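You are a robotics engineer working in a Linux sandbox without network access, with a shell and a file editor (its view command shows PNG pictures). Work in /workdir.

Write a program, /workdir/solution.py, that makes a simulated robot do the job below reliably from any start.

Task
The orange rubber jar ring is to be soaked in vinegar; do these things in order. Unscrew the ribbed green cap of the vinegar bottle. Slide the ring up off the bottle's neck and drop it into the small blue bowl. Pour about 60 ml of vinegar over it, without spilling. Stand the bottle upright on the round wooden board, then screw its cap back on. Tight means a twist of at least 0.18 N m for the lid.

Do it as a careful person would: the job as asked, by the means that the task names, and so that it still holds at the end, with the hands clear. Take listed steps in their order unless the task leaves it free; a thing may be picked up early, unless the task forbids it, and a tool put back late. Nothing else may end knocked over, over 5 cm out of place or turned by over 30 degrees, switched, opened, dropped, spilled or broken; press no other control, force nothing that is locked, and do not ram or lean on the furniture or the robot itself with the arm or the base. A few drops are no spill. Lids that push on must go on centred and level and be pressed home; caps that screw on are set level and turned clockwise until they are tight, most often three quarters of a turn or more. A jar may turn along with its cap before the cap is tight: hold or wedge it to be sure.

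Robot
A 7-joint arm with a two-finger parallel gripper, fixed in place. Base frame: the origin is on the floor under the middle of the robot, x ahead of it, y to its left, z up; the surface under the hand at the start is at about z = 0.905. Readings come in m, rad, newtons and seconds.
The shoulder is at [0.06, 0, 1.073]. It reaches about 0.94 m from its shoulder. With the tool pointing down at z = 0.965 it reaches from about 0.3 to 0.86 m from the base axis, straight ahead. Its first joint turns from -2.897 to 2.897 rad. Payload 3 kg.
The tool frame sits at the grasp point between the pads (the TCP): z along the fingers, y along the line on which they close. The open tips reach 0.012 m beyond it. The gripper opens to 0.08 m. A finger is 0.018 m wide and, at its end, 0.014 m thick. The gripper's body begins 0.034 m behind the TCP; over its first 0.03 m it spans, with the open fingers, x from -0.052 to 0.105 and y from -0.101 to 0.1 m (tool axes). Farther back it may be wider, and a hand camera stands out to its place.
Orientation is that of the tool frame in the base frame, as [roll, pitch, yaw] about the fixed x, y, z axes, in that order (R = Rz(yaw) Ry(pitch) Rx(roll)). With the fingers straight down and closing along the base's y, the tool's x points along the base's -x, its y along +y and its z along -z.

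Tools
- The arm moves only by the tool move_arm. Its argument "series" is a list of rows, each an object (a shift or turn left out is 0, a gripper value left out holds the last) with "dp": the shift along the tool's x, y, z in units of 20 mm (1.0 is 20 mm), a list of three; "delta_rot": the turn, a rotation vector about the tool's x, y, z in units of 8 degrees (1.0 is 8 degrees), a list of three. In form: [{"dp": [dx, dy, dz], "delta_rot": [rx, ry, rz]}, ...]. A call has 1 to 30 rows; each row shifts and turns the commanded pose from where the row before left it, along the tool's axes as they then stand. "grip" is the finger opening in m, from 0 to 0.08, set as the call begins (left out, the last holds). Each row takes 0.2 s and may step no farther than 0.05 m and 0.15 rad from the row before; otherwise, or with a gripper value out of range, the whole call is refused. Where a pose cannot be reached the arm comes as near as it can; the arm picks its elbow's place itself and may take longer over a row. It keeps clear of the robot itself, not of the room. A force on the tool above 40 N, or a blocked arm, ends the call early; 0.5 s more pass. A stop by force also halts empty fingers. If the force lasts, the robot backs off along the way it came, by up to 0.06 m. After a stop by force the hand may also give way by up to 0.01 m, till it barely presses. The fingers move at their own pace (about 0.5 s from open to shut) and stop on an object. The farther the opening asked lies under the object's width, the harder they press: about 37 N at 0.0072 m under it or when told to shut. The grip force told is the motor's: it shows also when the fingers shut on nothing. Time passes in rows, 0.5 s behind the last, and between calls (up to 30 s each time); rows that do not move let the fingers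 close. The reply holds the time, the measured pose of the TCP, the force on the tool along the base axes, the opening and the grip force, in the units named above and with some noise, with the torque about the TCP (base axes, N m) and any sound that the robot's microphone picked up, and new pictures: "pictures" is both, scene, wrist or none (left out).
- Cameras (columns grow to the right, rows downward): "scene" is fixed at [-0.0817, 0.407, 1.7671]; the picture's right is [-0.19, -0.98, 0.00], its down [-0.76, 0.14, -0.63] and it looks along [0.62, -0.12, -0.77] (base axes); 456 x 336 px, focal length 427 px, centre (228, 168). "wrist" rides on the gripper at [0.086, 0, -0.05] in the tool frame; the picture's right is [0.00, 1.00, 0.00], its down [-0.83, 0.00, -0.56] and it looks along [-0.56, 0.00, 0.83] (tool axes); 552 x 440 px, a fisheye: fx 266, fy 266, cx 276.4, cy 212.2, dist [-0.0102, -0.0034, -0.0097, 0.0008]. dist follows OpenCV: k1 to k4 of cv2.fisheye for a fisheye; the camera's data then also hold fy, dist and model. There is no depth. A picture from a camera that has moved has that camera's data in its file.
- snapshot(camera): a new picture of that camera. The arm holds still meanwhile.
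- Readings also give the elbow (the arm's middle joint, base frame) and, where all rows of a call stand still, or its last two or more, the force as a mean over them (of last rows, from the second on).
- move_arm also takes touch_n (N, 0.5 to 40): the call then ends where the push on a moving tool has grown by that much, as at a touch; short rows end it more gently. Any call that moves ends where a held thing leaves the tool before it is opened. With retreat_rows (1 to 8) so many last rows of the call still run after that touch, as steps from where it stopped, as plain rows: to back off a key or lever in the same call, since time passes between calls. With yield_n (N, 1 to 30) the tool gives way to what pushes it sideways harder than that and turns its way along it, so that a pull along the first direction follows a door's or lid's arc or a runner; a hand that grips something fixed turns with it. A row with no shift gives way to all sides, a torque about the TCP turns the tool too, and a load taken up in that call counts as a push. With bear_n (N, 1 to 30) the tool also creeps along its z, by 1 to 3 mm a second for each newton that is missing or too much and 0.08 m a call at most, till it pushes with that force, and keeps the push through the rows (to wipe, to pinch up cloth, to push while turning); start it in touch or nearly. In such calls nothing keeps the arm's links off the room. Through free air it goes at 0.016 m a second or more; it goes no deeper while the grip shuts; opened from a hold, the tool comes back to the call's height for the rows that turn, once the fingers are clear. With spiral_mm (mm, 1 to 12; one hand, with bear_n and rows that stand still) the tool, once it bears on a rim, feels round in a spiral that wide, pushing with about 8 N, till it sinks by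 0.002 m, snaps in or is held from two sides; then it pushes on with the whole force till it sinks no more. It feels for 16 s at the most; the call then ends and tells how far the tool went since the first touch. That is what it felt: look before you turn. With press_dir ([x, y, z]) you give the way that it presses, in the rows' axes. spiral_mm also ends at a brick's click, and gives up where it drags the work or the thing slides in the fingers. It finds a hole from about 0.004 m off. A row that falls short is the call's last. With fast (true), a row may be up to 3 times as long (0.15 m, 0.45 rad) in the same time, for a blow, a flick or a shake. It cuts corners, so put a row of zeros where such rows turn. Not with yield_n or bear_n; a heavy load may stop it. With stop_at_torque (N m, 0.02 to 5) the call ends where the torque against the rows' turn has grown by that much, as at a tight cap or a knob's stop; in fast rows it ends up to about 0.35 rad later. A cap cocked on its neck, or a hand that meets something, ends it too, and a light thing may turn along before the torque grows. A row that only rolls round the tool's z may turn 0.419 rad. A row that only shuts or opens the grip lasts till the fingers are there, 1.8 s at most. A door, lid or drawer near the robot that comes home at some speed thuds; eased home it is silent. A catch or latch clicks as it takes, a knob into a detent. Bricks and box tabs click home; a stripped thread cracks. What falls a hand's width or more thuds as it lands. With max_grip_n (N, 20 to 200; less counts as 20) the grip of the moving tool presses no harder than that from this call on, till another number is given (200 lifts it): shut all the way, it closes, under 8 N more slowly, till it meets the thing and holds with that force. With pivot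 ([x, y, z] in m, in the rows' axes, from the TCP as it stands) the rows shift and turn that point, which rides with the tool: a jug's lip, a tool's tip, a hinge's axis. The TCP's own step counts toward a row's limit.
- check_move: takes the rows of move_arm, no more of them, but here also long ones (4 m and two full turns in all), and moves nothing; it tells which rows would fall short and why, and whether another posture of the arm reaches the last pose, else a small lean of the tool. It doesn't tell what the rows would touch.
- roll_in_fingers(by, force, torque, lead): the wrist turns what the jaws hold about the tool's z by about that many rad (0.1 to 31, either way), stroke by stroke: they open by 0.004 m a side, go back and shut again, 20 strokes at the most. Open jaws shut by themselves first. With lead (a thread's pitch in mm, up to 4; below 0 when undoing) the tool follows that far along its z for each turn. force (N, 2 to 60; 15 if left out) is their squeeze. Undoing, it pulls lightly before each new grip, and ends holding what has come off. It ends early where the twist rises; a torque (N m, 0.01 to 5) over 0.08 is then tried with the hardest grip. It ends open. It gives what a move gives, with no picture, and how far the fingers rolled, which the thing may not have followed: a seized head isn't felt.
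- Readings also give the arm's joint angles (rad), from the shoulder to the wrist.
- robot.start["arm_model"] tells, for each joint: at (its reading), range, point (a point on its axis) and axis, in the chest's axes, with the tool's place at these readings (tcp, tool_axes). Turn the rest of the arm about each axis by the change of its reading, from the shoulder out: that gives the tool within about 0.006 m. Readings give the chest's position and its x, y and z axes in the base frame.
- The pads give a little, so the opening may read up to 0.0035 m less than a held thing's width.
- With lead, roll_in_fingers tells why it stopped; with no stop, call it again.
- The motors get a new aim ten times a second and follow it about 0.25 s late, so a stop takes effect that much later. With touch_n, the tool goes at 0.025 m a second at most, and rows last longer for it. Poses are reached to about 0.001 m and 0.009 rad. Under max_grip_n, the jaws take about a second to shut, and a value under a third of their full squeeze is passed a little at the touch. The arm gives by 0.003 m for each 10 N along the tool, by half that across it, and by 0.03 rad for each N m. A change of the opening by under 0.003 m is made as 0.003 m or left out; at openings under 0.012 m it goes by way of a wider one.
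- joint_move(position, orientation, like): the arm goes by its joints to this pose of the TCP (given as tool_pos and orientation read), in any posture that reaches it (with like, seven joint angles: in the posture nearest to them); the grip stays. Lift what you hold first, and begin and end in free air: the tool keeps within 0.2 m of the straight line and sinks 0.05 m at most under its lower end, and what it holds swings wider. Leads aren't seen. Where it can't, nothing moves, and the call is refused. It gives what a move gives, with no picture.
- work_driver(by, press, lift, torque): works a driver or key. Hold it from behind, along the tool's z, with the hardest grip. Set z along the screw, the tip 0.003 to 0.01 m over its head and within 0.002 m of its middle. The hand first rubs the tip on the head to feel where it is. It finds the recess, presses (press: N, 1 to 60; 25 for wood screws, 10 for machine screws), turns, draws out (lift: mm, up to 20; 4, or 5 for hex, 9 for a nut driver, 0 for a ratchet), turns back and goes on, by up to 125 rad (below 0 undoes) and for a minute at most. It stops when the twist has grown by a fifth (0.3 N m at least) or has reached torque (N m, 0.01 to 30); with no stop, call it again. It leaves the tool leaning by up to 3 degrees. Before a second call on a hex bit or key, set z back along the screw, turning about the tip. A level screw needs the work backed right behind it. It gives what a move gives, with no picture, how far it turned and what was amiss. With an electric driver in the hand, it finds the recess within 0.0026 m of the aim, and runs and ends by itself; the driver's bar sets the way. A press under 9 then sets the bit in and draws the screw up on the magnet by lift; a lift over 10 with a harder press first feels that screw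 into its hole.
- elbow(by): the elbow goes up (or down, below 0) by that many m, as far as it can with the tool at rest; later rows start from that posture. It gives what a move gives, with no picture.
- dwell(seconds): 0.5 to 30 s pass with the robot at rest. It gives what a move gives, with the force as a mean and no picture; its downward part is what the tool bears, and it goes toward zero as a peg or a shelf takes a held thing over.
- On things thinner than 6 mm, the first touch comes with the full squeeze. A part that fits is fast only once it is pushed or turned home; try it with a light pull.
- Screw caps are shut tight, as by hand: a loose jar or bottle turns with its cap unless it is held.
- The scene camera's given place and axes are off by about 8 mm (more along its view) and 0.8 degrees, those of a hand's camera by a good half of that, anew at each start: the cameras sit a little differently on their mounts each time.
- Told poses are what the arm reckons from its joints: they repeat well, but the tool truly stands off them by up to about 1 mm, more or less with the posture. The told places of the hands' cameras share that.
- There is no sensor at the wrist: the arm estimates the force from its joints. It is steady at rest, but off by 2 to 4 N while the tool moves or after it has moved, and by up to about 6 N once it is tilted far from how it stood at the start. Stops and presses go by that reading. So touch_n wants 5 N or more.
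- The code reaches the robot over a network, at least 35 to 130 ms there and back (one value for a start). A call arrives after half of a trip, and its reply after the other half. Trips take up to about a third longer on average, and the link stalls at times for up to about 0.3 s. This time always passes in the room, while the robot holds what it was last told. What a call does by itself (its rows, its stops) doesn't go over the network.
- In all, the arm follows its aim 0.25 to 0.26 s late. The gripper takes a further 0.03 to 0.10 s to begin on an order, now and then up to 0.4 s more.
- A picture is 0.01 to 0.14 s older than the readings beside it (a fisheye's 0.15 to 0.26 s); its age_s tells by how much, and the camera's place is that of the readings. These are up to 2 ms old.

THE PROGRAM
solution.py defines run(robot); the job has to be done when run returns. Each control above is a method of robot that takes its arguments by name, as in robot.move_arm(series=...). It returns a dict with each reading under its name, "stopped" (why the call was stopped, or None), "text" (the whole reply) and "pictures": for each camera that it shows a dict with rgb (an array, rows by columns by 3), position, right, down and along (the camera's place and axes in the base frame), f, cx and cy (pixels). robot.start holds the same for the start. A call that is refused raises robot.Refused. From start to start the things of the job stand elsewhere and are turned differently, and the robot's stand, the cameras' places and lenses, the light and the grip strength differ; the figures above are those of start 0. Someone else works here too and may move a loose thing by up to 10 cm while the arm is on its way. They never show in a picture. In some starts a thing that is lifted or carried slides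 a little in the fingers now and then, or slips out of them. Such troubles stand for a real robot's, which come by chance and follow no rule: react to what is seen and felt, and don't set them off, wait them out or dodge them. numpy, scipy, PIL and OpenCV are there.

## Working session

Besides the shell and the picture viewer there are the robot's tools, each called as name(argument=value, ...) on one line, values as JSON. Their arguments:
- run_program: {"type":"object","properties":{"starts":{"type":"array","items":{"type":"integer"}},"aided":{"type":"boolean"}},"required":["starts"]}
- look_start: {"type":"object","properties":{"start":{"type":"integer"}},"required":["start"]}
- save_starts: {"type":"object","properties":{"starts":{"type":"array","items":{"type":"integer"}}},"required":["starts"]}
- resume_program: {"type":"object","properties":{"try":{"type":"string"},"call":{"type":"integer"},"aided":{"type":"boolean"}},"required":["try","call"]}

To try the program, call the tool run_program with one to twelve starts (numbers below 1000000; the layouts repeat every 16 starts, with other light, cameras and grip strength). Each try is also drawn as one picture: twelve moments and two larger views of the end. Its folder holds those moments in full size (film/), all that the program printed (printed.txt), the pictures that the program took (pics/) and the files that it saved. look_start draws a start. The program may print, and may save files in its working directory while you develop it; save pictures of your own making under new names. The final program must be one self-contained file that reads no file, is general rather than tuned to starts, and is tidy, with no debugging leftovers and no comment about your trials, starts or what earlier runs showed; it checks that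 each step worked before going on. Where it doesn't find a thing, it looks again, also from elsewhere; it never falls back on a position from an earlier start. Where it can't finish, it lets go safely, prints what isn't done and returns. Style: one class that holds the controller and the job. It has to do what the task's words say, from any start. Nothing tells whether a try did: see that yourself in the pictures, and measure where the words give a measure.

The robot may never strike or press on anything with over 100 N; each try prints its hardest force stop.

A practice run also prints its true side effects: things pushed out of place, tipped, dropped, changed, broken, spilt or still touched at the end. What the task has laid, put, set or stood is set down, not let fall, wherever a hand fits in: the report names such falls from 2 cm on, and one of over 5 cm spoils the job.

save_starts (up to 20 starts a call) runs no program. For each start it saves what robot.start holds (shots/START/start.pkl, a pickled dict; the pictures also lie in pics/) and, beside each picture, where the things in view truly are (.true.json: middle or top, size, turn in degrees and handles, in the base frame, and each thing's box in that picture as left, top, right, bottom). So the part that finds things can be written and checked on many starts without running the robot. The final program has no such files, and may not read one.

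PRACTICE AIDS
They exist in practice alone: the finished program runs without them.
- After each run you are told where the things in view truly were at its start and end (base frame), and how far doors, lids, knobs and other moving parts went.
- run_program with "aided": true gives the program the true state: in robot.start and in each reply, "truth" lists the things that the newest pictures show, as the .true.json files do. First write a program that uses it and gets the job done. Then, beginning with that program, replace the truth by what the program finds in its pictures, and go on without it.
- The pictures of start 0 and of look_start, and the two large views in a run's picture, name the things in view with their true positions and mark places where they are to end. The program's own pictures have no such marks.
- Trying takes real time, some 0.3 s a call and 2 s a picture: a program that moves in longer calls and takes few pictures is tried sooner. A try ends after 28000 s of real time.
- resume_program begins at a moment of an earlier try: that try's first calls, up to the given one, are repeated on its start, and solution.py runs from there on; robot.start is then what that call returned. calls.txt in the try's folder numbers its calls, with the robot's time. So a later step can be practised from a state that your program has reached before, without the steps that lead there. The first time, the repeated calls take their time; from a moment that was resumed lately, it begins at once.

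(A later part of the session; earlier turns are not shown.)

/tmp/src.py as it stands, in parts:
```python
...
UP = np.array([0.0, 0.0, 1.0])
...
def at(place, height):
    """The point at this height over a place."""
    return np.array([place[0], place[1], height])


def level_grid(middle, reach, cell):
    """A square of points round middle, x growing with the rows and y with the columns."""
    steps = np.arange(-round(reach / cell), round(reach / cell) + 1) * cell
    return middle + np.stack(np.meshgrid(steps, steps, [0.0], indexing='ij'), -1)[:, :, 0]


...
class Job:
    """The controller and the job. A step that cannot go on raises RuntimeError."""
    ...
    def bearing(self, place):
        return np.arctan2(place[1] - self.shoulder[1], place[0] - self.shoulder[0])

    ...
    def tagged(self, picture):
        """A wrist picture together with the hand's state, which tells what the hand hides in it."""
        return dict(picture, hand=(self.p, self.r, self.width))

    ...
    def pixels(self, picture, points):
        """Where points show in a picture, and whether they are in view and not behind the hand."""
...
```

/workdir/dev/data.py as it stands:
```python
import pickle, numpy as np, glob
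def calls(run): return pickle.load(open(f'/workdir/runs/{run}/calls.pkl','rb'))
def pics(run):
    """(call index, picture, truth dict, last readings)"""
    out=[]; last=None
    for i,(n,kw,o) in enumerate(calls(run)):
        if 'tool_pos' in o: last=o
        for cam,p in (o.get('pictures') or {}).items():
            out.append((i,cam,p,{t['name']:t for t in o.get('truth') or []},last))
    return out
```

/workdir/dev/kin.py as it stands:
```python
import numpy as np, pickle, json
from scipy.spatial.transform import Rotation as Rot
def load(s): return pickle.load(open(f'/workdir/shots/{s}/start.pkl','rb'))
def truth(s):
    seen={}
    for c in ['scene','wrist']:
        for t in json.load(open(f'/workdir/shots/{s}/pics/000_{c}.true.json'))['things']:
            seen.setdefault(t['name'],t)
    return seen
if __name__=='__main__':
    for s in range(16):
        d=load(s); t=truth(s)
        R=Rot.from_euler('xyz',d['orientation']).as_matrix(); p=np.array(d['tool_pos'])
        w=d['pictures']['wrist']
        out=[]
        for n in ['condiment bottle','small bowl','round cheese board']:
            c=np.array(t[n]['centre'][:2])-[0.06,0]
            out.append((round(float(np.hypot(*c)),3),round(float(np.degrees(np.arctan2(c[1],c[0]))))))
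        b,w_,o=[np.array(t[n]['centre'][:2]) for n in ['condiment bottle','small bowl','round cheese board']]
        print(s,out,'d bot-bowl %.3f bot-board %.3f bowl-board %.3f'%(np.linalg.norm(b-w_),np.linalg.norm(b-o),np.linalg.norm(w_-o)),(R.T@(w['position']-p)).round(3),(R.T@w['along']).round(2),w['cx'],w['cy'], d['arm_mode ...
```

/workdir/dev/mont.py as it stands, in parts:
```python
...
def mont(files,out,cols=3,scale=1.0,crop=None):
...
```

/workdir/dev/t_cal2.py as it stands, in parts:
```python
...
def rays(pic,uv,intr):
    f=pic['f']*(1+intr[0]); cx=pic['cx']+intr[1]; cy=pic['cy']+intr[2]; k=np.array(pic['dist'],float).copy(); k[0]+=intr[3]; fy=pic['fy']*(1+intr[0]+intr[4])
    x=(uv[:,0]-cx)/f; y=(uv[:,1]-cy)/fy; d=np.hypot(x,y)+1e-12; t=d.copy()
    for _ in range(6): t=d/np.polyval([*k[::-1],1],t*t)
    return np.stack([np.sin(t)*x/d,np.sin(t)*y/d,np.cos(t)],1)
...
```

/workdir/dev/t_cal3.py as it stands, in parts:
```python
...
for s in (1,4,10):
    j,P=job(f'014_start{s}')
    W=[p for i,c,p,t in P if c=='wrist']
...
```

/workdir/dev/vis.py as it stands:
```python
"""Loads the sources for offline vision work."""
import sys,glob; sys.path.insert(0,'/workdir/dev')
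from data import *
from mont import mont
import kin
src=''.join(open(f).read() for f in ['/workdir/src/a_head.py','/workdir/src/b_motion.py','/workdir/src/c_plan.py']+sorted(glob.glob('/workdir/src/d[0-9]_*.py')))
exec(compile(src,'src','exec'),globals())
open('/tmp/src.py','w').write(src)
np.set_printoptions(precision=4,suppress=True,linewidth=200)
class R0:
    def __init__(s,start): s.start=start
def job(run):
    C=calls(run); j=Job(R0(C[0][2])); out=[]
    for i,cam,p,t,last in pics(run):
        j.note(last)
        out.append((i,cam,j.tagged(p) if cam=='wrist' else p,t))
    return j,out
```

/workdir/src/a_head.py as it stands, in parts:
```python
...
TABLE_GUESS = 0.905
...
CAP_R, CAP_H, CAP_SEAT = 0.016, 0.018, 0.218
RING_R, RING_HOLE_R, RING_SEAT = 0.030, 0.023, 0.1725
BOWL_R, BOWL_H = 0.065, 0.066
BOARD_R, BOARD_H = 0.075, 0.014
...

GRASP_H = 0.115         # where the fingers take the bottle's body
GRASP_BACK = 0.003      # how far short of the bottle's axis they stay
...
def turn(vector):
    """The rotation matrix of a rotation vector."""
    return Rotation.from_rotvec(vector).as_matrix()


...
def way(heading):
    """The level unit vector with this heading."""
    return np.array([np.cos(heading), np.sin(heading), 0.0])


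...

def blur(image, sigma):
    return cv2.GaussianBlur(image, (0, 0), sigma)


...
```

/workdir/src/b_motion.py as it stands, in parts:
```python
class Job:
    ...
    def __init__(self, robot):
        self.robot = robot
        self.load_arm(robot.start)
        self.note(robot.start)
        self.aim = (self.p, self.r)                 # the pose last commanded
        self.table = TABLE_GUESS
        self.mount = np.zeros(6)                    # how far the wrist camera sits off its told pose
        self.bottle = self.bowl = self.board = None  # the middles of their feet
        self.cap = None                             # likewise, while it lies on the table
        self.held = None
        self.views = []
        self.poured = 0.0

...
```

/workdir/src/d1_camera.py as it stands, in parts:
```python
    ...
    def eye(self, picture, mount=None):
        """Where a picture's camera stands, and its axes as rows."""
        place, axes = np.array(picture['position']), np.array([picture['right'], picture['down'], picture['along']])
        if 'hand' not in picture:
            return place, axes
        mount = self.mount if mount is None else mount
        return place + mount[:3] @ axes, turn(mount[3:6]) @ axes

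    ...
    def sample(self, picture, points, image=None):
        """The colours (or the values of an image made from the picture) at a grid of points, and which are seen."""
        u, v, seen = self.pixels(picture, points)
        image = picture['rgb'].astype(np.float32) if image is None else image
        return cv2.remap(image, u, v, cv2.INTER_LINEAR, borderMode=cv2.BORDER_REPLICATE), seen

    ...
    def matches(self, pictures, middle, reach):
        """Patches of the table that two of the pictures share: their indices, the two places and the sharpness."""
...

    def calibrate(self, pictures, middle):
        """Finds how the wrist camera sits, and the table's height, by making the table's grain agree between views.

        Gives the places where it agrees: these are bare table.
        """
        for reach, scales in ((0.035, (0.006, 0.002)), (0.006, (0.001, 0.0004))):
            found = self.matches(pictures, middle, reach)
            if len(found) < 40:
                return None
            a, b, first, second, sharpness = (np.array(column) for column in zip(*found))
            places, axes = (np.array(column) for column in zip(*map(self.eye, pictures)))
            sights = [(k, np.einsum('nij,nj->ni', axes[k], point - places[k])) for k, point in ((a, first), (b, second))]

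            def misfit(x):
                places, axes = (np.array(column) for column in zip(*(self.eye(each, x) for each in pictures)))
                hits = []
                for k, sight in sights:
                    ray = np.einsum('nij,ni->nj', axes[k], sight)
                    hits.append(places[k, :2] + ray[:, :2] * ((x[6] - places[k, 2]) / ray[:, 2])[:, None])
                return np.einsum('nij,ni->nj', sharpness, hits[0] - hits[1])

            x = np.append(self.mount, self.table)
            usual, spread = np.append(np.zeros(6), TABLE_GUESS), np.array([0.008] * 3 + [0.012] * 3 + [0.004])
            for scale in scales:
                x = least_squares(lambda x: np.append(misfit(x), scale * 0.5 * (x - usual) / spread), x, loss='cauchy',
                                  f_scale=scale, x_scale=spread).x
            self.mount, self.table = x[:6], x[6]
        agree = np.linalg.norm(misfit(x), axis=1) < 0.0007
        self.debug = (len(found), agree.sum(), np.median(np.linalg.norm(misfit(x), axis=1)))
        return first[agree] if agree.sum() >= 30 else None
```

View /tmp/a.png

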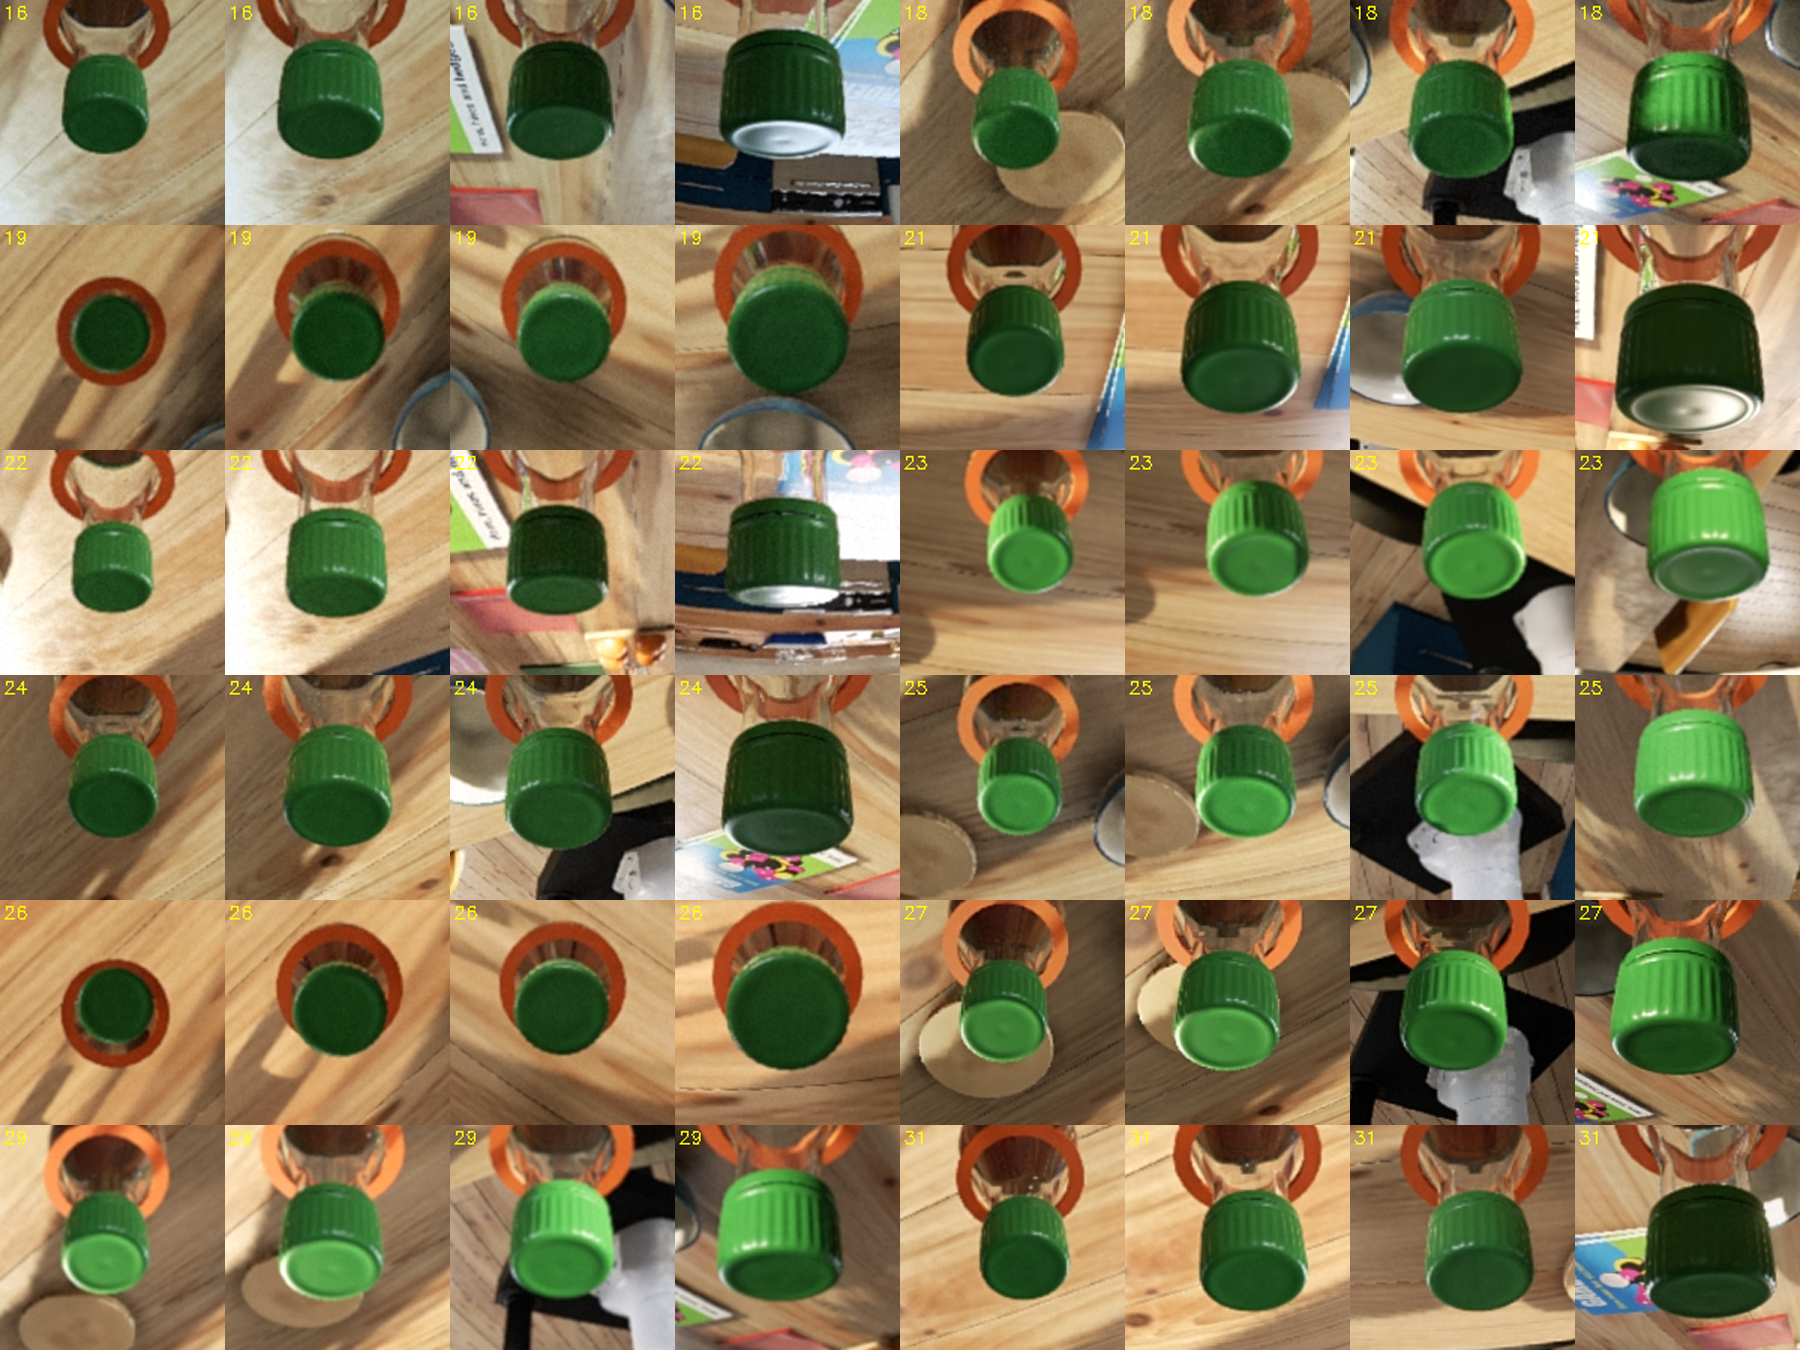

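```bash
cd /workdir && python3 - <<'E'
s=open('src/d1_camera.py').read()
a=s.index("    def calibrate(")
s=s[:a]+'''    def calibrate(self, pictures, middle):
        """Finds how the wrist camera sits, and the table's height, by making the table's grain agree between views.

        Gives the places where it agrees, which are bare table, or None if they are too few.
        """
        usual = np.concatenate([np.zeros(6), [TABLE_GUESS], np.zeros(3 * len(pictures))])
        spread = np.array([0.008] * 3 + [0.01] * 3 + [0.003] + [0.001] * 3 * len(pictures))
        for reach, scales in ((0.035, (0.006, 0.003, 0.0015)), (0.008, (0.001, 0.0006, 0.0006))):
            found = self.matches(pictures, middle, reach)
            if len(found) < 60:
                return None
            a, b, first, second, sharpness = (np.array(column) for column in zip(*found))
            places, axes = (np.array(column) for column in zip(*map(self.eye, pictures)))
            sight = np.einsum('nij,nj->ni', axes[a], first - places[a])

            def misfit(x):
                """How far each patch, carried from its first view to its second, lands from where it was found."""
                new_places, new_axes = (np.array(column) for column in zip(*(self.eye(each, x) for each in pictures)))
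                new_axes = new_axes @ turn(x[7:].reshape(-1, 3))
                spot = level_hit(new_places[a], np.einsum('nij,ni->nj', new_axes[a], sight), x[6])
                ray = np.einsum('nij,nj->ni', (axes.transpose(0, 2, 1) @ new_axes)[b], spot - new_places[b])
                return np.einsum('nij,ni->nj', sharpness, (level_hit(places[b], ray, self.table) - second)[:, :2])

            x = np.concatenate([self.mount, [self.table], usual[7:]])
            for scale in scales:
                weight = 0.3 / np.hypot(scale, np.linalg.norm(misfit(x), axis=1, keepdims=True) ** 2 / scale)
                x = least_squares(lambda x: np.append(weight * misfit(x), (x - usual) / spread), x, x_scale=spread,
                                  max_nfev=3).x
            agree = np.linalg.norm(misfit(x), axis=1) < 0.001
            self.debug = (len(found), agree.sum(), np.median(np.linalg.norm(misfit(x), axis=1)), np.degrees(x[7:]).std())
            self.mount, self.table = x[:6], x[6]
        return first[agree] if agree.sum() >= 50 else None
'''
open('src/d1_camera.py','w').write(s)
s=open('src/a_head.py').read()
s=s.replace('''def blur(''','''def level_hit(origins, rays, height):
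    """Where rays meet the level plane at this height."""
    return origins + rays * ((height - origins[..., 2]) / rays[..., 2])[..., None]


def blur(''')
open('src/a_head.py','w').write(s)
E
cat > dev/t_cal.py <<'E'
from vis import *
import time,pickle
out={}
for s in (16,18,19,21,22,23,24,25,26,27,29,31):
    j,P=job(f'015_start{s}')
    W=[p for i,c,p,t in P if c=='wrist']
    mid=W[1]['hand'][0]; mid=mid+0.08*way(j.bearing(mid))
    for sel in ([0,1,2,3,4,6,7,9],list(range(10))):
        j.mount=np.zeros(6); j.table=0.905; t0=time.time()
        r=j.calibrate([W[k] for k in sel],mid)
        print(s,len(sel),(j.mount[:3]*1000).round(1),np.degrees(j.mount[3:]).round(2),round(j.table,4),np.array(j.debug),round(time.time()-t0,1))
    out[f'015_start{s}']=(j.mount,j.table,r)
pickle.dump(out,open('cal.pkl','wb'))
E
cd dev && OMP_NUM_THREADS=1 python3 t_cal.py
```

```text
16 8 [ 2.2  3.3 -2.7] [-0.17 -0.21 -0.1 ] 0.9062 [2484.     1827.        0.0006    0.0186] 1.9
16 10 [ 2.1  3.3 -2.7] [-0.16 -0.21 -0.11] 0.9062 [3601.     2627.        0.0006    0.0191] 2.7
18 8 [ 0.9 -3.1  0. ] [0.08 0.17 0.28] 0.9051 [1765.     1120.        0.0008    0.0143] 1.7
18 10 [ 0.8 -2.9 -0.3] [0.09 0.17 0.28] 0.9054 [2610.     1704.        0.0007    0.0156] 2.5
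19 8 [-0.4  2.3 -2.2] [-0.04 -0.42  0.29] 0.9063 [2271.     1536.        0.0007    0.0153] 1.9
19 10 [-0.3  2.4 -2.4] [-0.03 -0.41  0.28] 0.9065 [3366.     2307.        0.0007    0.0171] 2.6
21 8 [-0.6 -0.4 14.5] [-0.15 -0.62  0.22] 0.9062 [2653.     2270.        0.0003    0.0212] 1.8
21 10 [-0.7 -0.3 14.4] [-0.15 -0.62  0.21] 0.9063 [3815.     3259.        0.0003    0.0217] 2.7
22 8 [  1.6  -2.2 -10. ] [ 0.02  0.01 -0.27] 0.906 [2266.     1430.        0.0007    0.0121] 1.8
22 10 [  1.5  -2.1 -10.1] [ 0.03  0.01 -0.28] 0.9061 [3308.     2150.        0.0007    0.0135] 2.6
23 8 [-4.2  5.8 -4.5] [ 0.37 -0.05 -0.27] 0.9064 [1995.     1702.        0.0004    0.0157] 1.7
23 10 [-4.3  5.7 -4.5] [ 0.38 -0.05 -0.27] 0.9064 [2954.     2522.        0.0004    0.0159] 2.5
24 8 [ 1.5 -1.4  3.1] [ 0.63  0.01 -0.02] 0.9058 [1564.     1050.        0.0007    0.0139] 1.7
24 10 [ 1.4 -1.4  3.1] [ 0.64  0.   -0.02] 0.9058 [2224.     1498.        0.0007    0.0139] 2.3
25 8 [-1.5  0.9 -7.2] [-0.22 -0.3   0.05] 0.9062 [1749.     1221.        0.0006    0.015 ] 1.6
25 10 [-1.6  1.1 -7.2] [-0.23 -0.31  0.03] 0.9064 [2612.     1858.        0.0006    0.0169] 2.3
26 8 [ 0.7  2.8 -0.8] [0.59 0.11 0.1 ] 0.9061 [2787.     2128.        0.0005    0.0174] 1.8
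26 10 [ 0.7  2.7 -0.7] [0.6  0.11 0.1 ] 0.9059 [4093.     3142.        0.0005    0.0175] 2.6
27 8 [ 4.4  1.8 -0.3] [-0.48  0.12 -0.34] 0.9062 [2695.     1924.        0.0006    0.0171] 1.9
27 10 [ 4.4  1.7 -0.3] [-0.47  0.12 -0.35] 0.9061 [3929.     2818.        0.0006    0.0175] 2.7
29 8 [ 2.9 -2.4 -1.3] [ 0.32  0.05 -0.66] 0.9059 [2178.     1699.        0.0004    0.0161] 1.7
29 10 [ 2.7 -2.2 -1.5] [ 0.32  0.04 -0.66] 0.9061 [3297.     2639.        0.0004    0.0183] 2.5
31 8 [-4.2 -4.   4.1] [-0.04 -0.17 -0.21] 0.906 [2043.     1763.        0.0004    0.0142] 1.6
31 10 [-4.2 -4.2  4.1] [-0.02 -0.18 -0.2 ] 0.9059 [2894.     2497.        0.0003    0.0156] 2.3
```

```bash
cd /workdir && python3 - <<'E'
s=open('src/d1_camera.py').read()
s=s.replace('''        usual = np.concatenate([np.zeros(6), [TABLE_GUESS], np.zeros(3 * len(pictures))])
        spread = np.array([0.008] * 3 + [0.01] * 3 + [0.003] + [0.001] * 3 * len(pictures))
''','''        usual, spread = np.append(np.zeros(6), TABLE_GUESS), np.array([0.008] * 3 + [0.01] * 4)
''')
s=s.replace("                new_axes = new_axes @ turn(x[7:].reshape(-1, 3))\n","")
s=s.replace("x = np.concatenate([self.mount, [self.table], usual[7:]])","x = np.append(self.mount, self.table)")
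s=s.replace(", np.degrees(x[7:]).std())",")")
open('src/d1_camera.py','w').write(s)
E
cat > src/d2_things.py <<'E'

    # ------------------------------------------------------------------ finding things

    def tints(self, picture):
        """How much greener than red, and how much bluer than the rest, each pixel is than the wood of the room."""
        if 'tints' not in picture:
            red, green, blue = np.moveaxis(picture['rgb'].astype(np.float32) + 12, -1, 0)
            tints = np.dstack([np.log(green / red), np.log(2 * blue / (red + green))])
            key = 'hand' in picture
            if key not in self.wood:
                woody = (red > 70) & (red < 255) & (tints[..., 1] < np.percentile(tints[red > 70, 1], 70))
                self.wood[key] = np.median(tints[woody], axis=0)
            picture['tints'] = tints - self.wood[key]
        return picture['tints']

    def outline(self, picture, place, radius, heights, strength, reach, slack):
        """Fits the outline of an upright cylinder near a place: its place, its radius and how much of it shows.

        strength rates the edges along lines that cross the outline outward.
        """
        outward = np.array([way(heading) for heading in np.linspace(0, 2 * np.pi, 60, endpoint=False)])
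        facing = outward @ (self.eye(picture)[0] - place) > radius
        cell = reach / 14
        offsets = np.arange(-1.5 * reach - slack - 8 * cell, 1.5 * reach + slack + 8 * cell, cell)
        points = place + UP * np.where(facing, *heights)[:, None, None] + outward[:, None] * (radius + offsets)[:, None]
        colours, seen = self.sample(picture, points)
        edges = strength(colours, self.sample(picture, points, self.tints(picture))[0], cell) * seen
        shifts = level_grid(np.zeros(3), reach, cell).reshape(-1, 3)
        growths = np.linspace(-slack, slack, 2 * int(slack / cell) + 1)
        index = np.rint(((shifts @ outward.T)[:, None] + growths[:, None] - offsets[0]) / cell).astype(int)
        score = edges[np.arange(len(outward)), index].mean(2)
        weight = np.maximum(score - 0.9 * score.max(), 1e-12)
        weight /= weight.sum()
        return place + weight.sum(1) @ shifts, radius + weight.sum(0) @ growths, score.max()


def shifted(lines, count):
    """Each line's values so many places farther out."""
    return lines[:, np.clip(np.arange(lines.shape[1]) + count, 0, lines.shape[1] - 1)]

def green_edge(colours, tints, cell):
    step, gap = max(1, round(0.0004 / cell)), max(1, round(0.0013 / cell))
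    change = np.linalg.norm(shifted(colours, step) - shifted(colours, -step), axis=2)
    change *= np.clip((shifted(tints[..., 0], -gap) - shifted(tints[..., 0], gap) - 0.1) / 0.25, 0, 1)
    return change / np.maximum(change.max(1, keepdims=True), 10)
E
sed -i 's/        self.views = \[\]/        self.wood = {}                              # the tints of wood, for each camera/' src/b_motion.py
cd dev && OMP_NUM_THREADS=1 python3 t_cal.py | tail -4
cat > t_cap.py <<'E'
from vis import *
cal=pickle.load(open('cal.pkl','rb'))
A=[]
for run,(m,tb,_) in cal.items():
    j,P=job(run); j.mount=m; j.table=tb
    W=[(p,t) for i,c,p,t in P if c=='wrist']; j.tints(W[0][0])
    c=at(W[-1][1]['lid']['centre'],tb); row=[]; 
    for p,t in W[10:15]:
        q=c+[0.002,-0.002,0]
        for reach in (0.006,0.003):
            q,r,sc=j.outline(p,q,0.0158,(0.2145,0.2345),green_edge,reach,0.001)
        v=(c-j.eye(p)[0])*[1,1,0]; v/=np.linalg.norm(v)
        row.append([*(q-c)[:2]*1000,(q-c)@v*1000,r*1000,sc])
    A.append(row); print(run[-2:],j.wood[True],' | '.join('%5.1f %5.1f (%4.1f) r%.1f %.2f'%tuple(x) for x in row))
print(np.mean(A,0))
E
OMP_NUM_THREADS=1 python3 t_cap.py
```

```text
29 8 [ 2.9 -2.4 -1.1] [ 0.34  0.04 -0.65] 0.9064 [2168.     1660.        0.0005] 1.6
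29 10 [ 2.8 -2.2 -1.3] [ 0.34  0.03 -0.65] 0.9067 [3273.     2558.        0.0005] 2.2
31 8 [-4.2 -4.   4.4] [-0.08 -0.17 -0.23] 0.9059 [2053.     1745.        0.0004] 1.4
31 10 [-4.2 -4.2  4.4] [-0.06 -0.18 -0.22] 0.9058 [2901.     2454.        0.0004] 2.1
16 [-0.1159 -0.2773]   0.4  -0.3 ( 0.4) r15.9 0.86 |   1.2  -0.4 ( 1.2) r16.3 0.69 |  -0.5   0.7 ( 0.4) r16.0 0.71 |  -2.0   0.5 ( 1.7) r16.4 0.67 |  -0.5   0.4 ( 0.1) r15.6 0.47
18 [-0.1494 -0.3356]   0.4   1.0 ( 0.3) r15.7 0.80 |   1.1   0.9 ( 1.1) r16.0 0.72 |  -1.0   1.5 ( 1.6) r15.8 0.80 |  -1.4  -0.3 ( 1.4) r16.2 0.69 |  -1.0   1.4 ( 1.5) r15.7 0.58
19 [-0.1649 -0.3457]   0.6  -0.6 (-0.6) r14.9 0.92 |   0.5  -0.2 (-0.5) r15.5 0.77 |   0.8  -0.2 (-0.5) r15.6 0.80 |   0.7   0.0 (-0.2) r15.7 0.83 |   0.3  -0.3 (-0.0) r15.6 0.72
21 [-0.2364 -0.4422]   0.2   1.1 ( 0.2) r15.5 0.83 |   0.3   1.0 ( 0.3) r15.7 0.76 |  -0.1   0.5 ( 0.5) r15.6 0.82 |  -0.2  -0.1 ( 0.2) r16.0 0.77 |  -0.5   0.6 ( 0.7) r15.6 0.53
22 [-0.1851 -0.3414]   0.6   0.9 ( 0.5) r15.5 0.86 |   1.3   0.5 ( 1.2) r16.1 0.69 |   0.6   0.5 ( 0.7) r16.0 0.65 |   0.3   0.1 (-0.1) r16.1 0.69 |  -0.7  -0.8 (-1.1) r15.1 0.51
23 [-0.1823 -0.3848]   0.6   1.9 (-0.4) r15.5 0.92 |   1.0   1.5 ( 0.1) r15.7 0.91 |   0.1   2.2 ( 2.1) r15.8 0.87 |  -1.4   1.3 ( 1.6) r16.5 0.71 |   0.4   3.2 ( 3.2) r16.2 0.72
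24 [-0.1803 -0.3677]   0.4   1.1 ( 0.3) r15.8 0.80 |   1.2   0.9 ( 1.1) r16.3 0.74 |  -1.3   1.4 ( 1.5) r16.0 0.76 |  -1.7  -0.5 ( 1.8) r16.2 0.64 |  -1.2   1.8 ( 1.9) r15.9 0.58
25 [-0.1655 -0.3185]  -0.3   1.4 ( 0.4) r15.5 0.82 |  -0.1   1.2 ( 0.4) r15.8 0.78 |  -0.4   0.2 ( 0.4) r15.6 0.86 |  -0.1   0.0 ( 0.0) r15.9 0.87 |  -0.7   0.5 ( 0.8) r16.0 0.62
26 [-0.2347 -0.4332]  -1.3  -1.2 (-1.4) r14.9 0.84 |  -1.5  -1.1 ( 1.5) r15.1 0.85 |  -1.2  -1.3 ( 1.8) r15.2 0.83 |  -0.5  -0.8 ( 0.8) r15.4 0.86 |  -0.9  -1.1 ( 1.4) r15.3 0.87
27 [-0.1837 -0.3629]  -1.0   0.4 (-1.0) r15.2 0.84 |  -0.7   0.5 (-0.7) r15.4 0.85 |  -0.2  -1.2 (-1.1) r15.5 0.76 |   0.4  -1.0 ( 0.1) r15.9 0.79 |  -0.8  -0.6 (-0.4) r15.9 0.59
29 [-0.1789 -0.3262]   0.5  -0.2 ( 0.5) r15.3 0.81 |   0.1   0.0 ( 0.1) r15.3 0.82 |   0.1  -1.2 (-1.2) r15.6 0.80 |   0.5  -2.0 ( 0.3) r16.3 0.78 |   0.2  -0.4 (-0.4) r16.3 0.64
31 [-0.2071 -0.375 ]  -0.3   0.2 (-0.4) r15.5 0.84 |   0.6   0.0 ( 0.5) r15.9 0.76 |  -0.7   0.9 ( 0.7) r15.9 0.70 |  -1.0  -0.2 ( 1.0) r15.9 0.79 |  -1.1   1.4 ( 1.1) r16.7 0.57
[[ 0.0602  0.4628 -0.0937 15.4297  0.8443]
 [ 0.4091  0.4014  0.5332 15.7612  0.7795]
 [-0.3268  0.3193  0.5711 15.7135  0.7803]
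 [-0.5387 -0.2378  0.7089 16.0195  0.7564]
 [-0.5436  0.4997  0.7336 15.829   0.6164]]
```

```bash
cd /workdir && cat > /tmp/edit.py <<'E'
s=open('src/d2_things.py').read()
a=s.index("\n\ndef shifted")
helpers=s[a:]
s=s[:a]
s=s.replace("    def outline(",'''    def layer(self, picture, middle, reach, cell, height):
        """What a picture shows on a level grid at this height: shares of green, orange and pale, brightness, seen."""
        grid = level_grid(at(middle, height), reach, cell)
        tints, seen = self.sample(picture, grid, self.tints(picture))
        light = np.log(self.sample(picture, grid)[0].mean(2) + 12)
        ray = grid - self.eye(picture)[0]
        seen &= np.hypot(ray[..., 0], ray[..., 1]) < -2.5 * ray[..., 2]
        green = ramp(tints[..., 0], 0.25, 0.5) * ramp(tints[..., 1], 0.6, 0.4)
        return np.dstack([green, ramp(-tints[..., 0], 0.2, 0.45), ramp(tints[..., 1], 0.08, 0.22), light]), seen

    def evidence(self, part, picture, middle, reach, cell):
        """A map round middle of how well a part fits there, from 0 to 1, and of how much of it would be seen."""
        height, colour, inner, outer, blanks = PARTS[part]
        margin = round((outer + 0.02) / cell)
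        layer, seen = self.layer(picture, middle, reach + margin * cell, cell, self.table + height)
        offsets = level_grid(np.zeros(3), margin * cell, cell)[..., :2]
        distance = np.linalg.norm(offsets, axis=2)

        def total(image, kernel):
            return cv2.filter2D(np.float32(image * seen), -1, np.float32(kernel))[margin:-margin, margin:-margin]

        def zone(low, high):
            kernel = ramp(distance, low - cell / 2, low + cell / 2) * ramp(distance, high + cell / 2, high - cell / 2)
            return kernel / kernel.sum()

        def mean(image, low, high):
            return total(image, zone(low, high)) / np.maximum(total(1.0, zone(low, high)), 0.3)

        fit = np.ones(1) if colour is None else mean(layer[..., colour], inner, outer)
        for other, low, high in blanks:
            fit = fit - mean(layer[..., other], low, high)
        if part in ('bowl', 'board'):
            radius = BOWL_R if part == 'bowl' else BOARD_R
            down, across = np.gradient(blur(layer[..., 3], 0.7))
            power = down ** 2 + across ** 2 + 0.015 ** 2
            angle, rim = 2 * np.arctan2(offsets[..., 1], offsets[..., 0]), zone(radius - 0.003, radius + 0.002)
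            fit = np.clip(2 * fit, 0, 1) * (total((down ** 2 - across ** 2) / power, rim * np.cos(angle))
                                            + total(2 * down * across / power, rim * np.sin(angle))) / np.maximum(total(1.0, rim), 0.4)
        return np.maximum(fit, 0), total(1.0, zone(inner, outer))

    def outline(''')
open('src/d2_things.py','w').write(s)
h=open('src/a_head.py').read()
h=h.replace('''def blur(''','''def ramp(values, zero, one):
    return np.clip((values - zero) / (one - zero), 0, 1)


def blur(''')
h=h.replace('''GRASP_H =''','''# How parts look from above: height, colour, the radii between which it shows, and zones without a colour.
GREEN, ORANGE, PALE = 0, 1, 2
PARTS = {
    'cap on bottle': (CAP_SEAT + 0.008, GREEN, 0.0, 0.013, [(GREEN, 0.026, 0.032)]),
    'ring on bottle': (RING_SEAT, ORANGE, 0.024, 0.029, [(ORANGE, 0.035, 0.042)]),
    'bowl': (BOWL_H, PALE, 0.0, 0.058, []),
    'board': (BOARD_H, None, 0.0, 0.07, [(PALE, 0.0, 0.06), (GREEN, 0.0, 0.06)]),
}

GRASP_H =''')
h+=helpers
open('src/a_head.py','w').write(h)
E
python3 /tmp/edit.py; cat > dev/t_det.py <<'E'
from vis import *
import sys
cal=pickle.load(open('cal.pkl','rb'))
KEY={'cap on bottle':'condiment bottle','ring on bottle':'condiment bottle','bowl':'small bowl','board':'round cheese board'}
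def rate(m,mid,reach,cell,true,tol):
    g=level_grid(at(mid,0),reach,cell); d=np.hypot(g[...,0]-true[0],g[...,1]-true[1])
    k=np.unravel_index(np.where(d<tol,m,-1).argmax(),m.shape); k2=np.unravel_index(np.where(d>0.05,m,-1).argmax(),m.shape)
    return '%.2f/%.2f %2.0f'%(m[k],m[k2],d[k]*1000)
S=[(s,kin.load(s),kin.truth(s)) for s in range(16)]+[(r[-2:],calls(r)[0][2],{t['name']:t for t in calls(r)[0][2]['truth']}) for r in cal]
for s,st,T in S:
    j=Job(R0(st)); row=[]
    mid=np.array([0.55,0.2,0]); 
    for pic in (st['pictures']['scene'],j.tagged(st['pictures']['wrist'])):
        for part in PARTS:
            m,sn=j.evidence(part,pic,mid,0.6,0.002)
            row.append(rate(m,mid,0.6,0.002,T[KEY[part]]['centre'],0.035))
        row.append('||')
    print('%2s'%s,' | '.join(row))
E
cd dev; time OMP_NUM_THREADS=1 python3 t_det.py
```

```text
 0 1.00/0.73 18 | 0.68/0.36 18 | 0.68/0.44 17 | 0.75/0.58 18 | || | 0.93/0.64  6 | 0.56/0.43  6 | 0.49/0.46  3 | 0.86/0.61  2 | ||
 1 1.00/0.06 14 | 0.78/0.24 14 | 0.45/0.53 13 | 0.94/0.50 16 | || | 0.98/0.33  9 | 0.74/0.20  9 | 0.32/0.54 11 | 0.90/0.67 10 | ||
 2 1.00/0.38 13 | 0.44/0.24  9 | 0.28/0.47 16 | 0.89/0.53 15 | || | 0.93/0.28  9 | 0.36/0.22  4 | 0.36/0.80  1 | 0.39/0.79 11 | ||
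 3 1.00/0.46 15 | 0.78/0.25 15 | 0.69/0.58 17 | 0.83/0.38 17 | || | 0.00/0.18 34 | 0.00/0.26 33 | 0.70/0.65 20 | 0.72/0.81 13 | ||
 4 0.97/0.40  6 | 0.84/0.28  6 | 0.57/0.61  5 | 0.90/0.60  5 | || | 0.98/0.73  9 | 0.55/0.24  6 | 0.33/0.63 15 | 0.79/0.78  6 | ||
 5 0.99/0.40  5 | 0.70/0.64  4 | 0.69/0.54  6 | 0.85/0.54  9 | || | 0.00/0.27 35 | 0.00/0.37  9 | 0.59/0.45  3 | 0.86/0.60  6 | ||
 6 0.95/0.66 14 | 0.52/0.37 34 | 0.60/0.42 15 | 0.82/0.54  8 | || | 0.96/0.68  5 | 0.35/0.30 33 | 0.60/0.63  9 | 0.73/0.66  6 | ||
 7 0.98/0.32 12 | 0.21/0.22  5 | 0.49/0.42 17 | 0.86/0.37 14 | || | 0.97/0.56  6 | 0.55/0.37  9 | 0.62/0.57 11 | 0.84/0.71  5 | ||
 8 1.00/0.01 12 | 0.68/0.18 12 | 0.61/0.54 10 | 0.92/0.61 13 | || | 0.85/0.50  6 | 0.53/0.37 11 | 0.67/0.63 16 | 0.04/0.68 35 | ||
 9 1.00/0.48 13 | 0.52/0.20 13 | 0.56/0.69 21 | 0.82/0.50 19 | || | 1.00/0.27  7 | 0.42/0.14  1 | 0.59/0.89  7 | 0.74/0.76  9 | ||
10 0.98/0.73 12 | 0.55/0.28 15 | 0.60/0.48 12 | 0.74/0.44 16 | || | 1.00/0.63 23 | 0.04/0.17 10 | 0.51/0.65 21 | 0.92/0.75 11 | ||
11 1.00/0.70  5 | 0.49/0.13  5 | 0.70/0.69  6 | 0.85/0.58  4 | || | 1.00/0.35  2 | 0.29/0.22  9 | 0.64/0.50  3 | 0.70/0.71  9 | ||
12 0.99/0.41 14 | 0.29/0.29 22 | 0.31/0.39 16 | 0.80/0.40 13 | || | 0.98/0.64 12 | 0.09/0.40 35 | 0.58/0.42  4 | 0.32/0.54  3 | ||
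13 1.00/0.76 15 | 0.32/0.31 14 | 0.76/0.33  8 | 0.76/0.50 16 | || | 1.00/0.67  4 | 0.52/0.20  5 | 0.65/0.38  3 | 0.91/0.59  8 | ||
14 1.00/0.44  7 | 0.84/0.31  7 | 0.42/0.41  1 | 0.89/0.42 11 | || | 0.85/0.55  3 | 0.44/0.36  8 | 0.53/0.42  3 | 0.29/0.56 32 | ||
15 0.99/0.60  4 | 0.57/0.45  4 | 0.66/0.45  9 | 0.80/0.49  6 | || | 0.80/0.60  3 | 0.62/0.51  6 | 0.63/0.52  4 | 0.82/0.54  6 | ||
16 1.00/0.57  2 | 0.62/0.22  2 | 0.75/0.72  5 | 0.68/0.52 10 | || | 0.90/0.49  7 | 0.67/0.41  7 | 0.47/0.57  9 | 0.77/0.52  4 | ||
18 1.00/0.04 20 | 0.43/0.14 16 | 0.59/0.48 24 | 0.86/0.51 24 | || | 0.85/0.53  1 | 0.39/0.60  3 | 0.60/0.55  2 | 0.41/0.78 11 | ||
19 0.99/0.38 14 | 0.50/0.35 18 | 0.58/0.38 12 | 0.83/0.39 19 | || | 0.00/0.33 24 | 0.87/0.29  6 | 0.43/0.56  4 | 0.74/0.65  8 | ||
21 0.99/0.63  8 | 0.58/0.38  7 | 0.66/0.52  8 | 0.89/0.49  7 | || | 0.03/0.61 34 | 0.22/0.44 34 | 0.69/0.49  4 | 0.76/0.46  3 | ||
22 1.00/0.54  1 | 0.54/0.36  5 | 0.70/0.49  2 | 0.88/0.45  3 | || | 0.98/0.48 25 | 0.02/0.31 14 | 0.38/0.55  6 | 0.68/0.55  4 | ||
23 0.99/0.59 15 | 0.36/0.40 13 | 0.55/0.43 15 | 0.81/0.65 22 | || | 0.05/0.13 26 | 0.19/0.44 21 | 0.33/0.64 24 | 0.79/0.61 19 | ||
24 1.00/0.37 14 | 0.74/0.17 14 | 0.38/0.41 16 | 0.86/0.50 14 | || | 0.92/0.42  8 | 0.67/0.28  6 | 0.53/0.67 11 | 0.22/0.70  8 | ||
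25 1.00/0.68 11 | 0.24/0.24 14 | 0.59/0.48 16 | 0.87/0.50 18 | || | 0.97/0.56 11 | 0.07/0.51  7 | 0.68/0.49  1 | 0.47/0.54  7 | ||
26 0.95/0.87  7 | 0.60/0.25  2 | 0.49/0.45 11 | 0.92/0.59 13 | || | 0.92/0.64 15 | 0.39/0.28 11 | 0.35/0.49 11 | 0.92/0.75 13 | ||
27 1.00/0.76 20 | 0.52/0.32 20 | 0.63/0.47 22 | 0.80/0.50 25 | || | 1.00/0.36  4 | 0.44/0.12  7 | 0.68/0.67  2 | 0.85/0.71  7 | ||
29 0.98/0.70 18 | 0.22/0.70 21 | 0.49/0.42 19 | 0.80/0.49 20 | || | 0.94/0.59  1 | 0.31/0.56 22 | 0.53/0.62  3 | 0.64/0.62  6 | ||
31 1.00/0.69  6 | 0.57/0.53 11 | 0.59/0.38 12 | 0.77/0.54  2 | || | 0.00/0.36 35 | 0.00/0.41 35 | 0.39/0.61  8 | 0.83/0.60  6 | ||
real	0m30.724s
user	0m29.570s
sys	0m1.390s
```

```bash
cd /workdir/dev && cat > t_lay.py <<'E'
from vis import *
ims=[]
for s,cam in ((1,'scene'),(2,'scene'),(9,'scene'),(12,'scene'),(2,'wrist'),(4,'wrist'),(9,'wrist'),(10,'wrist')):
    st=kin.load(s); j=Job(R0(st)); pic=st['pictures'][cam]; pic=j.tagged(pic) if cam=='wrist' else pic
    mid=np.array([0.55,0.35,0.971])
    g=level_grid(mid,0.45,0.002)
    c,seen=j.sample(pic,g); t=j.sample(pic,g,j.tints(pic))[0]
    ims.append((c*seen[...,None])[...,::-1].astype(np.uint8))
    ims.append(cv2.applyColorMap(np.uint8(np.clip(128+t[...,1]*300,0,255)),cv2.COLORMAP_JET)*seen[...,None])
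    m,_=j.evidence('bowl',pic,mid,0.45,0.002); m2,_=j.evidence('board',pic,mid,0.45,0.002)
    ims.append(np.uint8(np.clip(np.dstack([m,m2,m2])*255,0,255)))
mont(ims,'/tmp/a.png',6,0.7)
E
python3 t_lay.py
```

```text
(no output)
```

View /tmp/a.png

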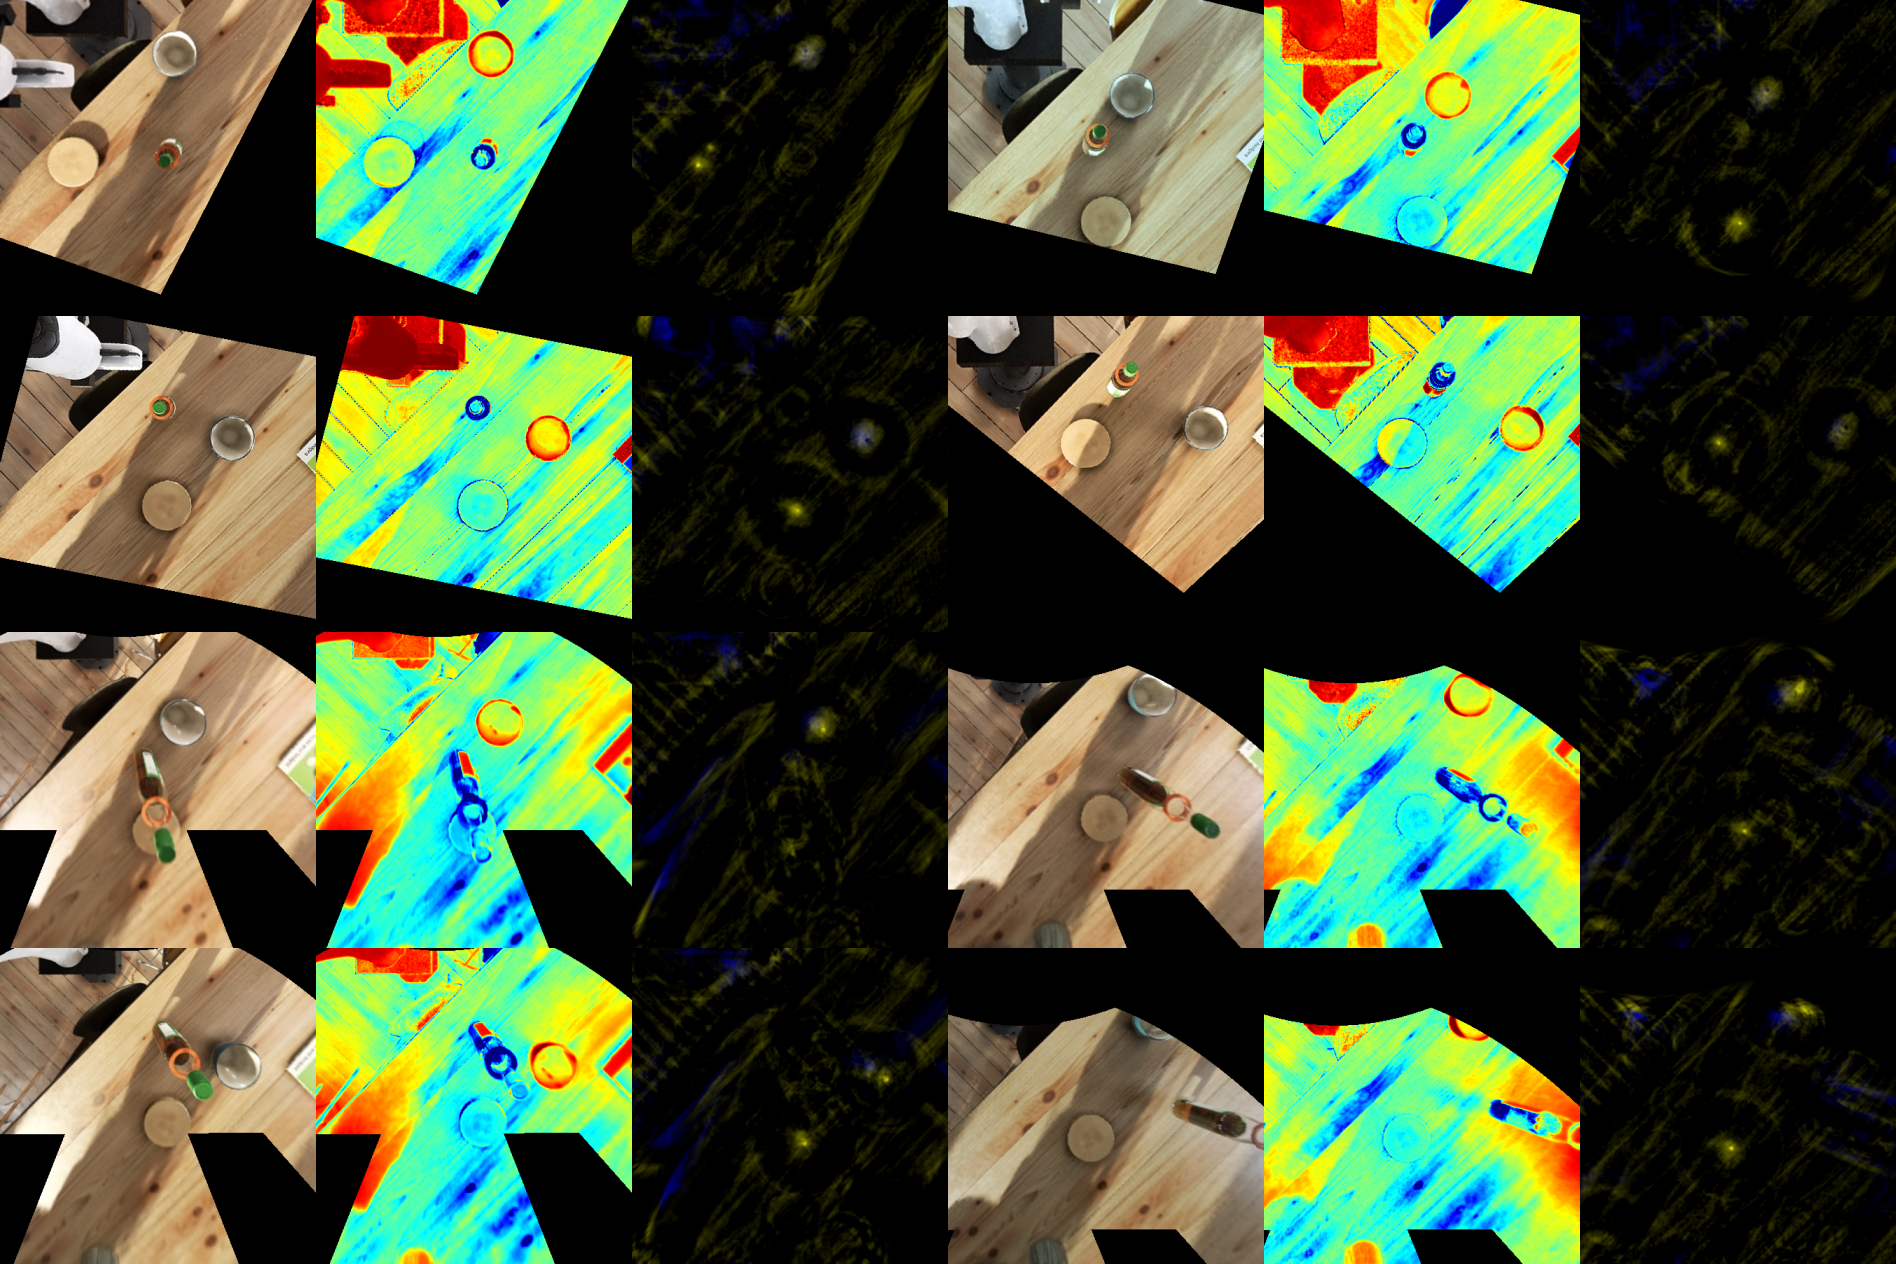

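```bash
cd /workdir/dev && python3 - <<'E'
from vis import *
ims=[]
for s in (1,4,7,10,12):
    j,P=job(f'014_start{s}')
    W=[(i,p,t) for i,c,p,t in P if c=='wrist']
    n=0
    for i,p,t in W[6:]:
        if 'condiment bottle' not in t: continue
        c=np.array(t['condiment bottle']['centre'])+[0,0,0.1]
        lid=t.get('lid')
        if lid and np.linalg.norm(np.array(lid['centre'])-c)<0.025: continue
        u,v,sn=j.pixels(p,c[None]); u,v=int(u[0]),int(v[0])
        d=np.linalg.norm(j.eye(p)[0]-c)
        if not sn[0] or d>0.26 or 0.06<p['hand'][2]<0.068 or 0.035<p['hand'][2]<0.045: continue
        im=np.pad(p['rgb'],((80,80),(80,80),(0,0)))[v+20:v+140,u+20:u+140,::-1].copy(); cv2.putText(im,f'{s}:{i}',(2,12),0,0.4,(0,255,255),1); ims.append(im); n+=1
        if n==8: break
mont(ims,'/tmp/a.png',8,2)
E
```

```text
(no output)
```

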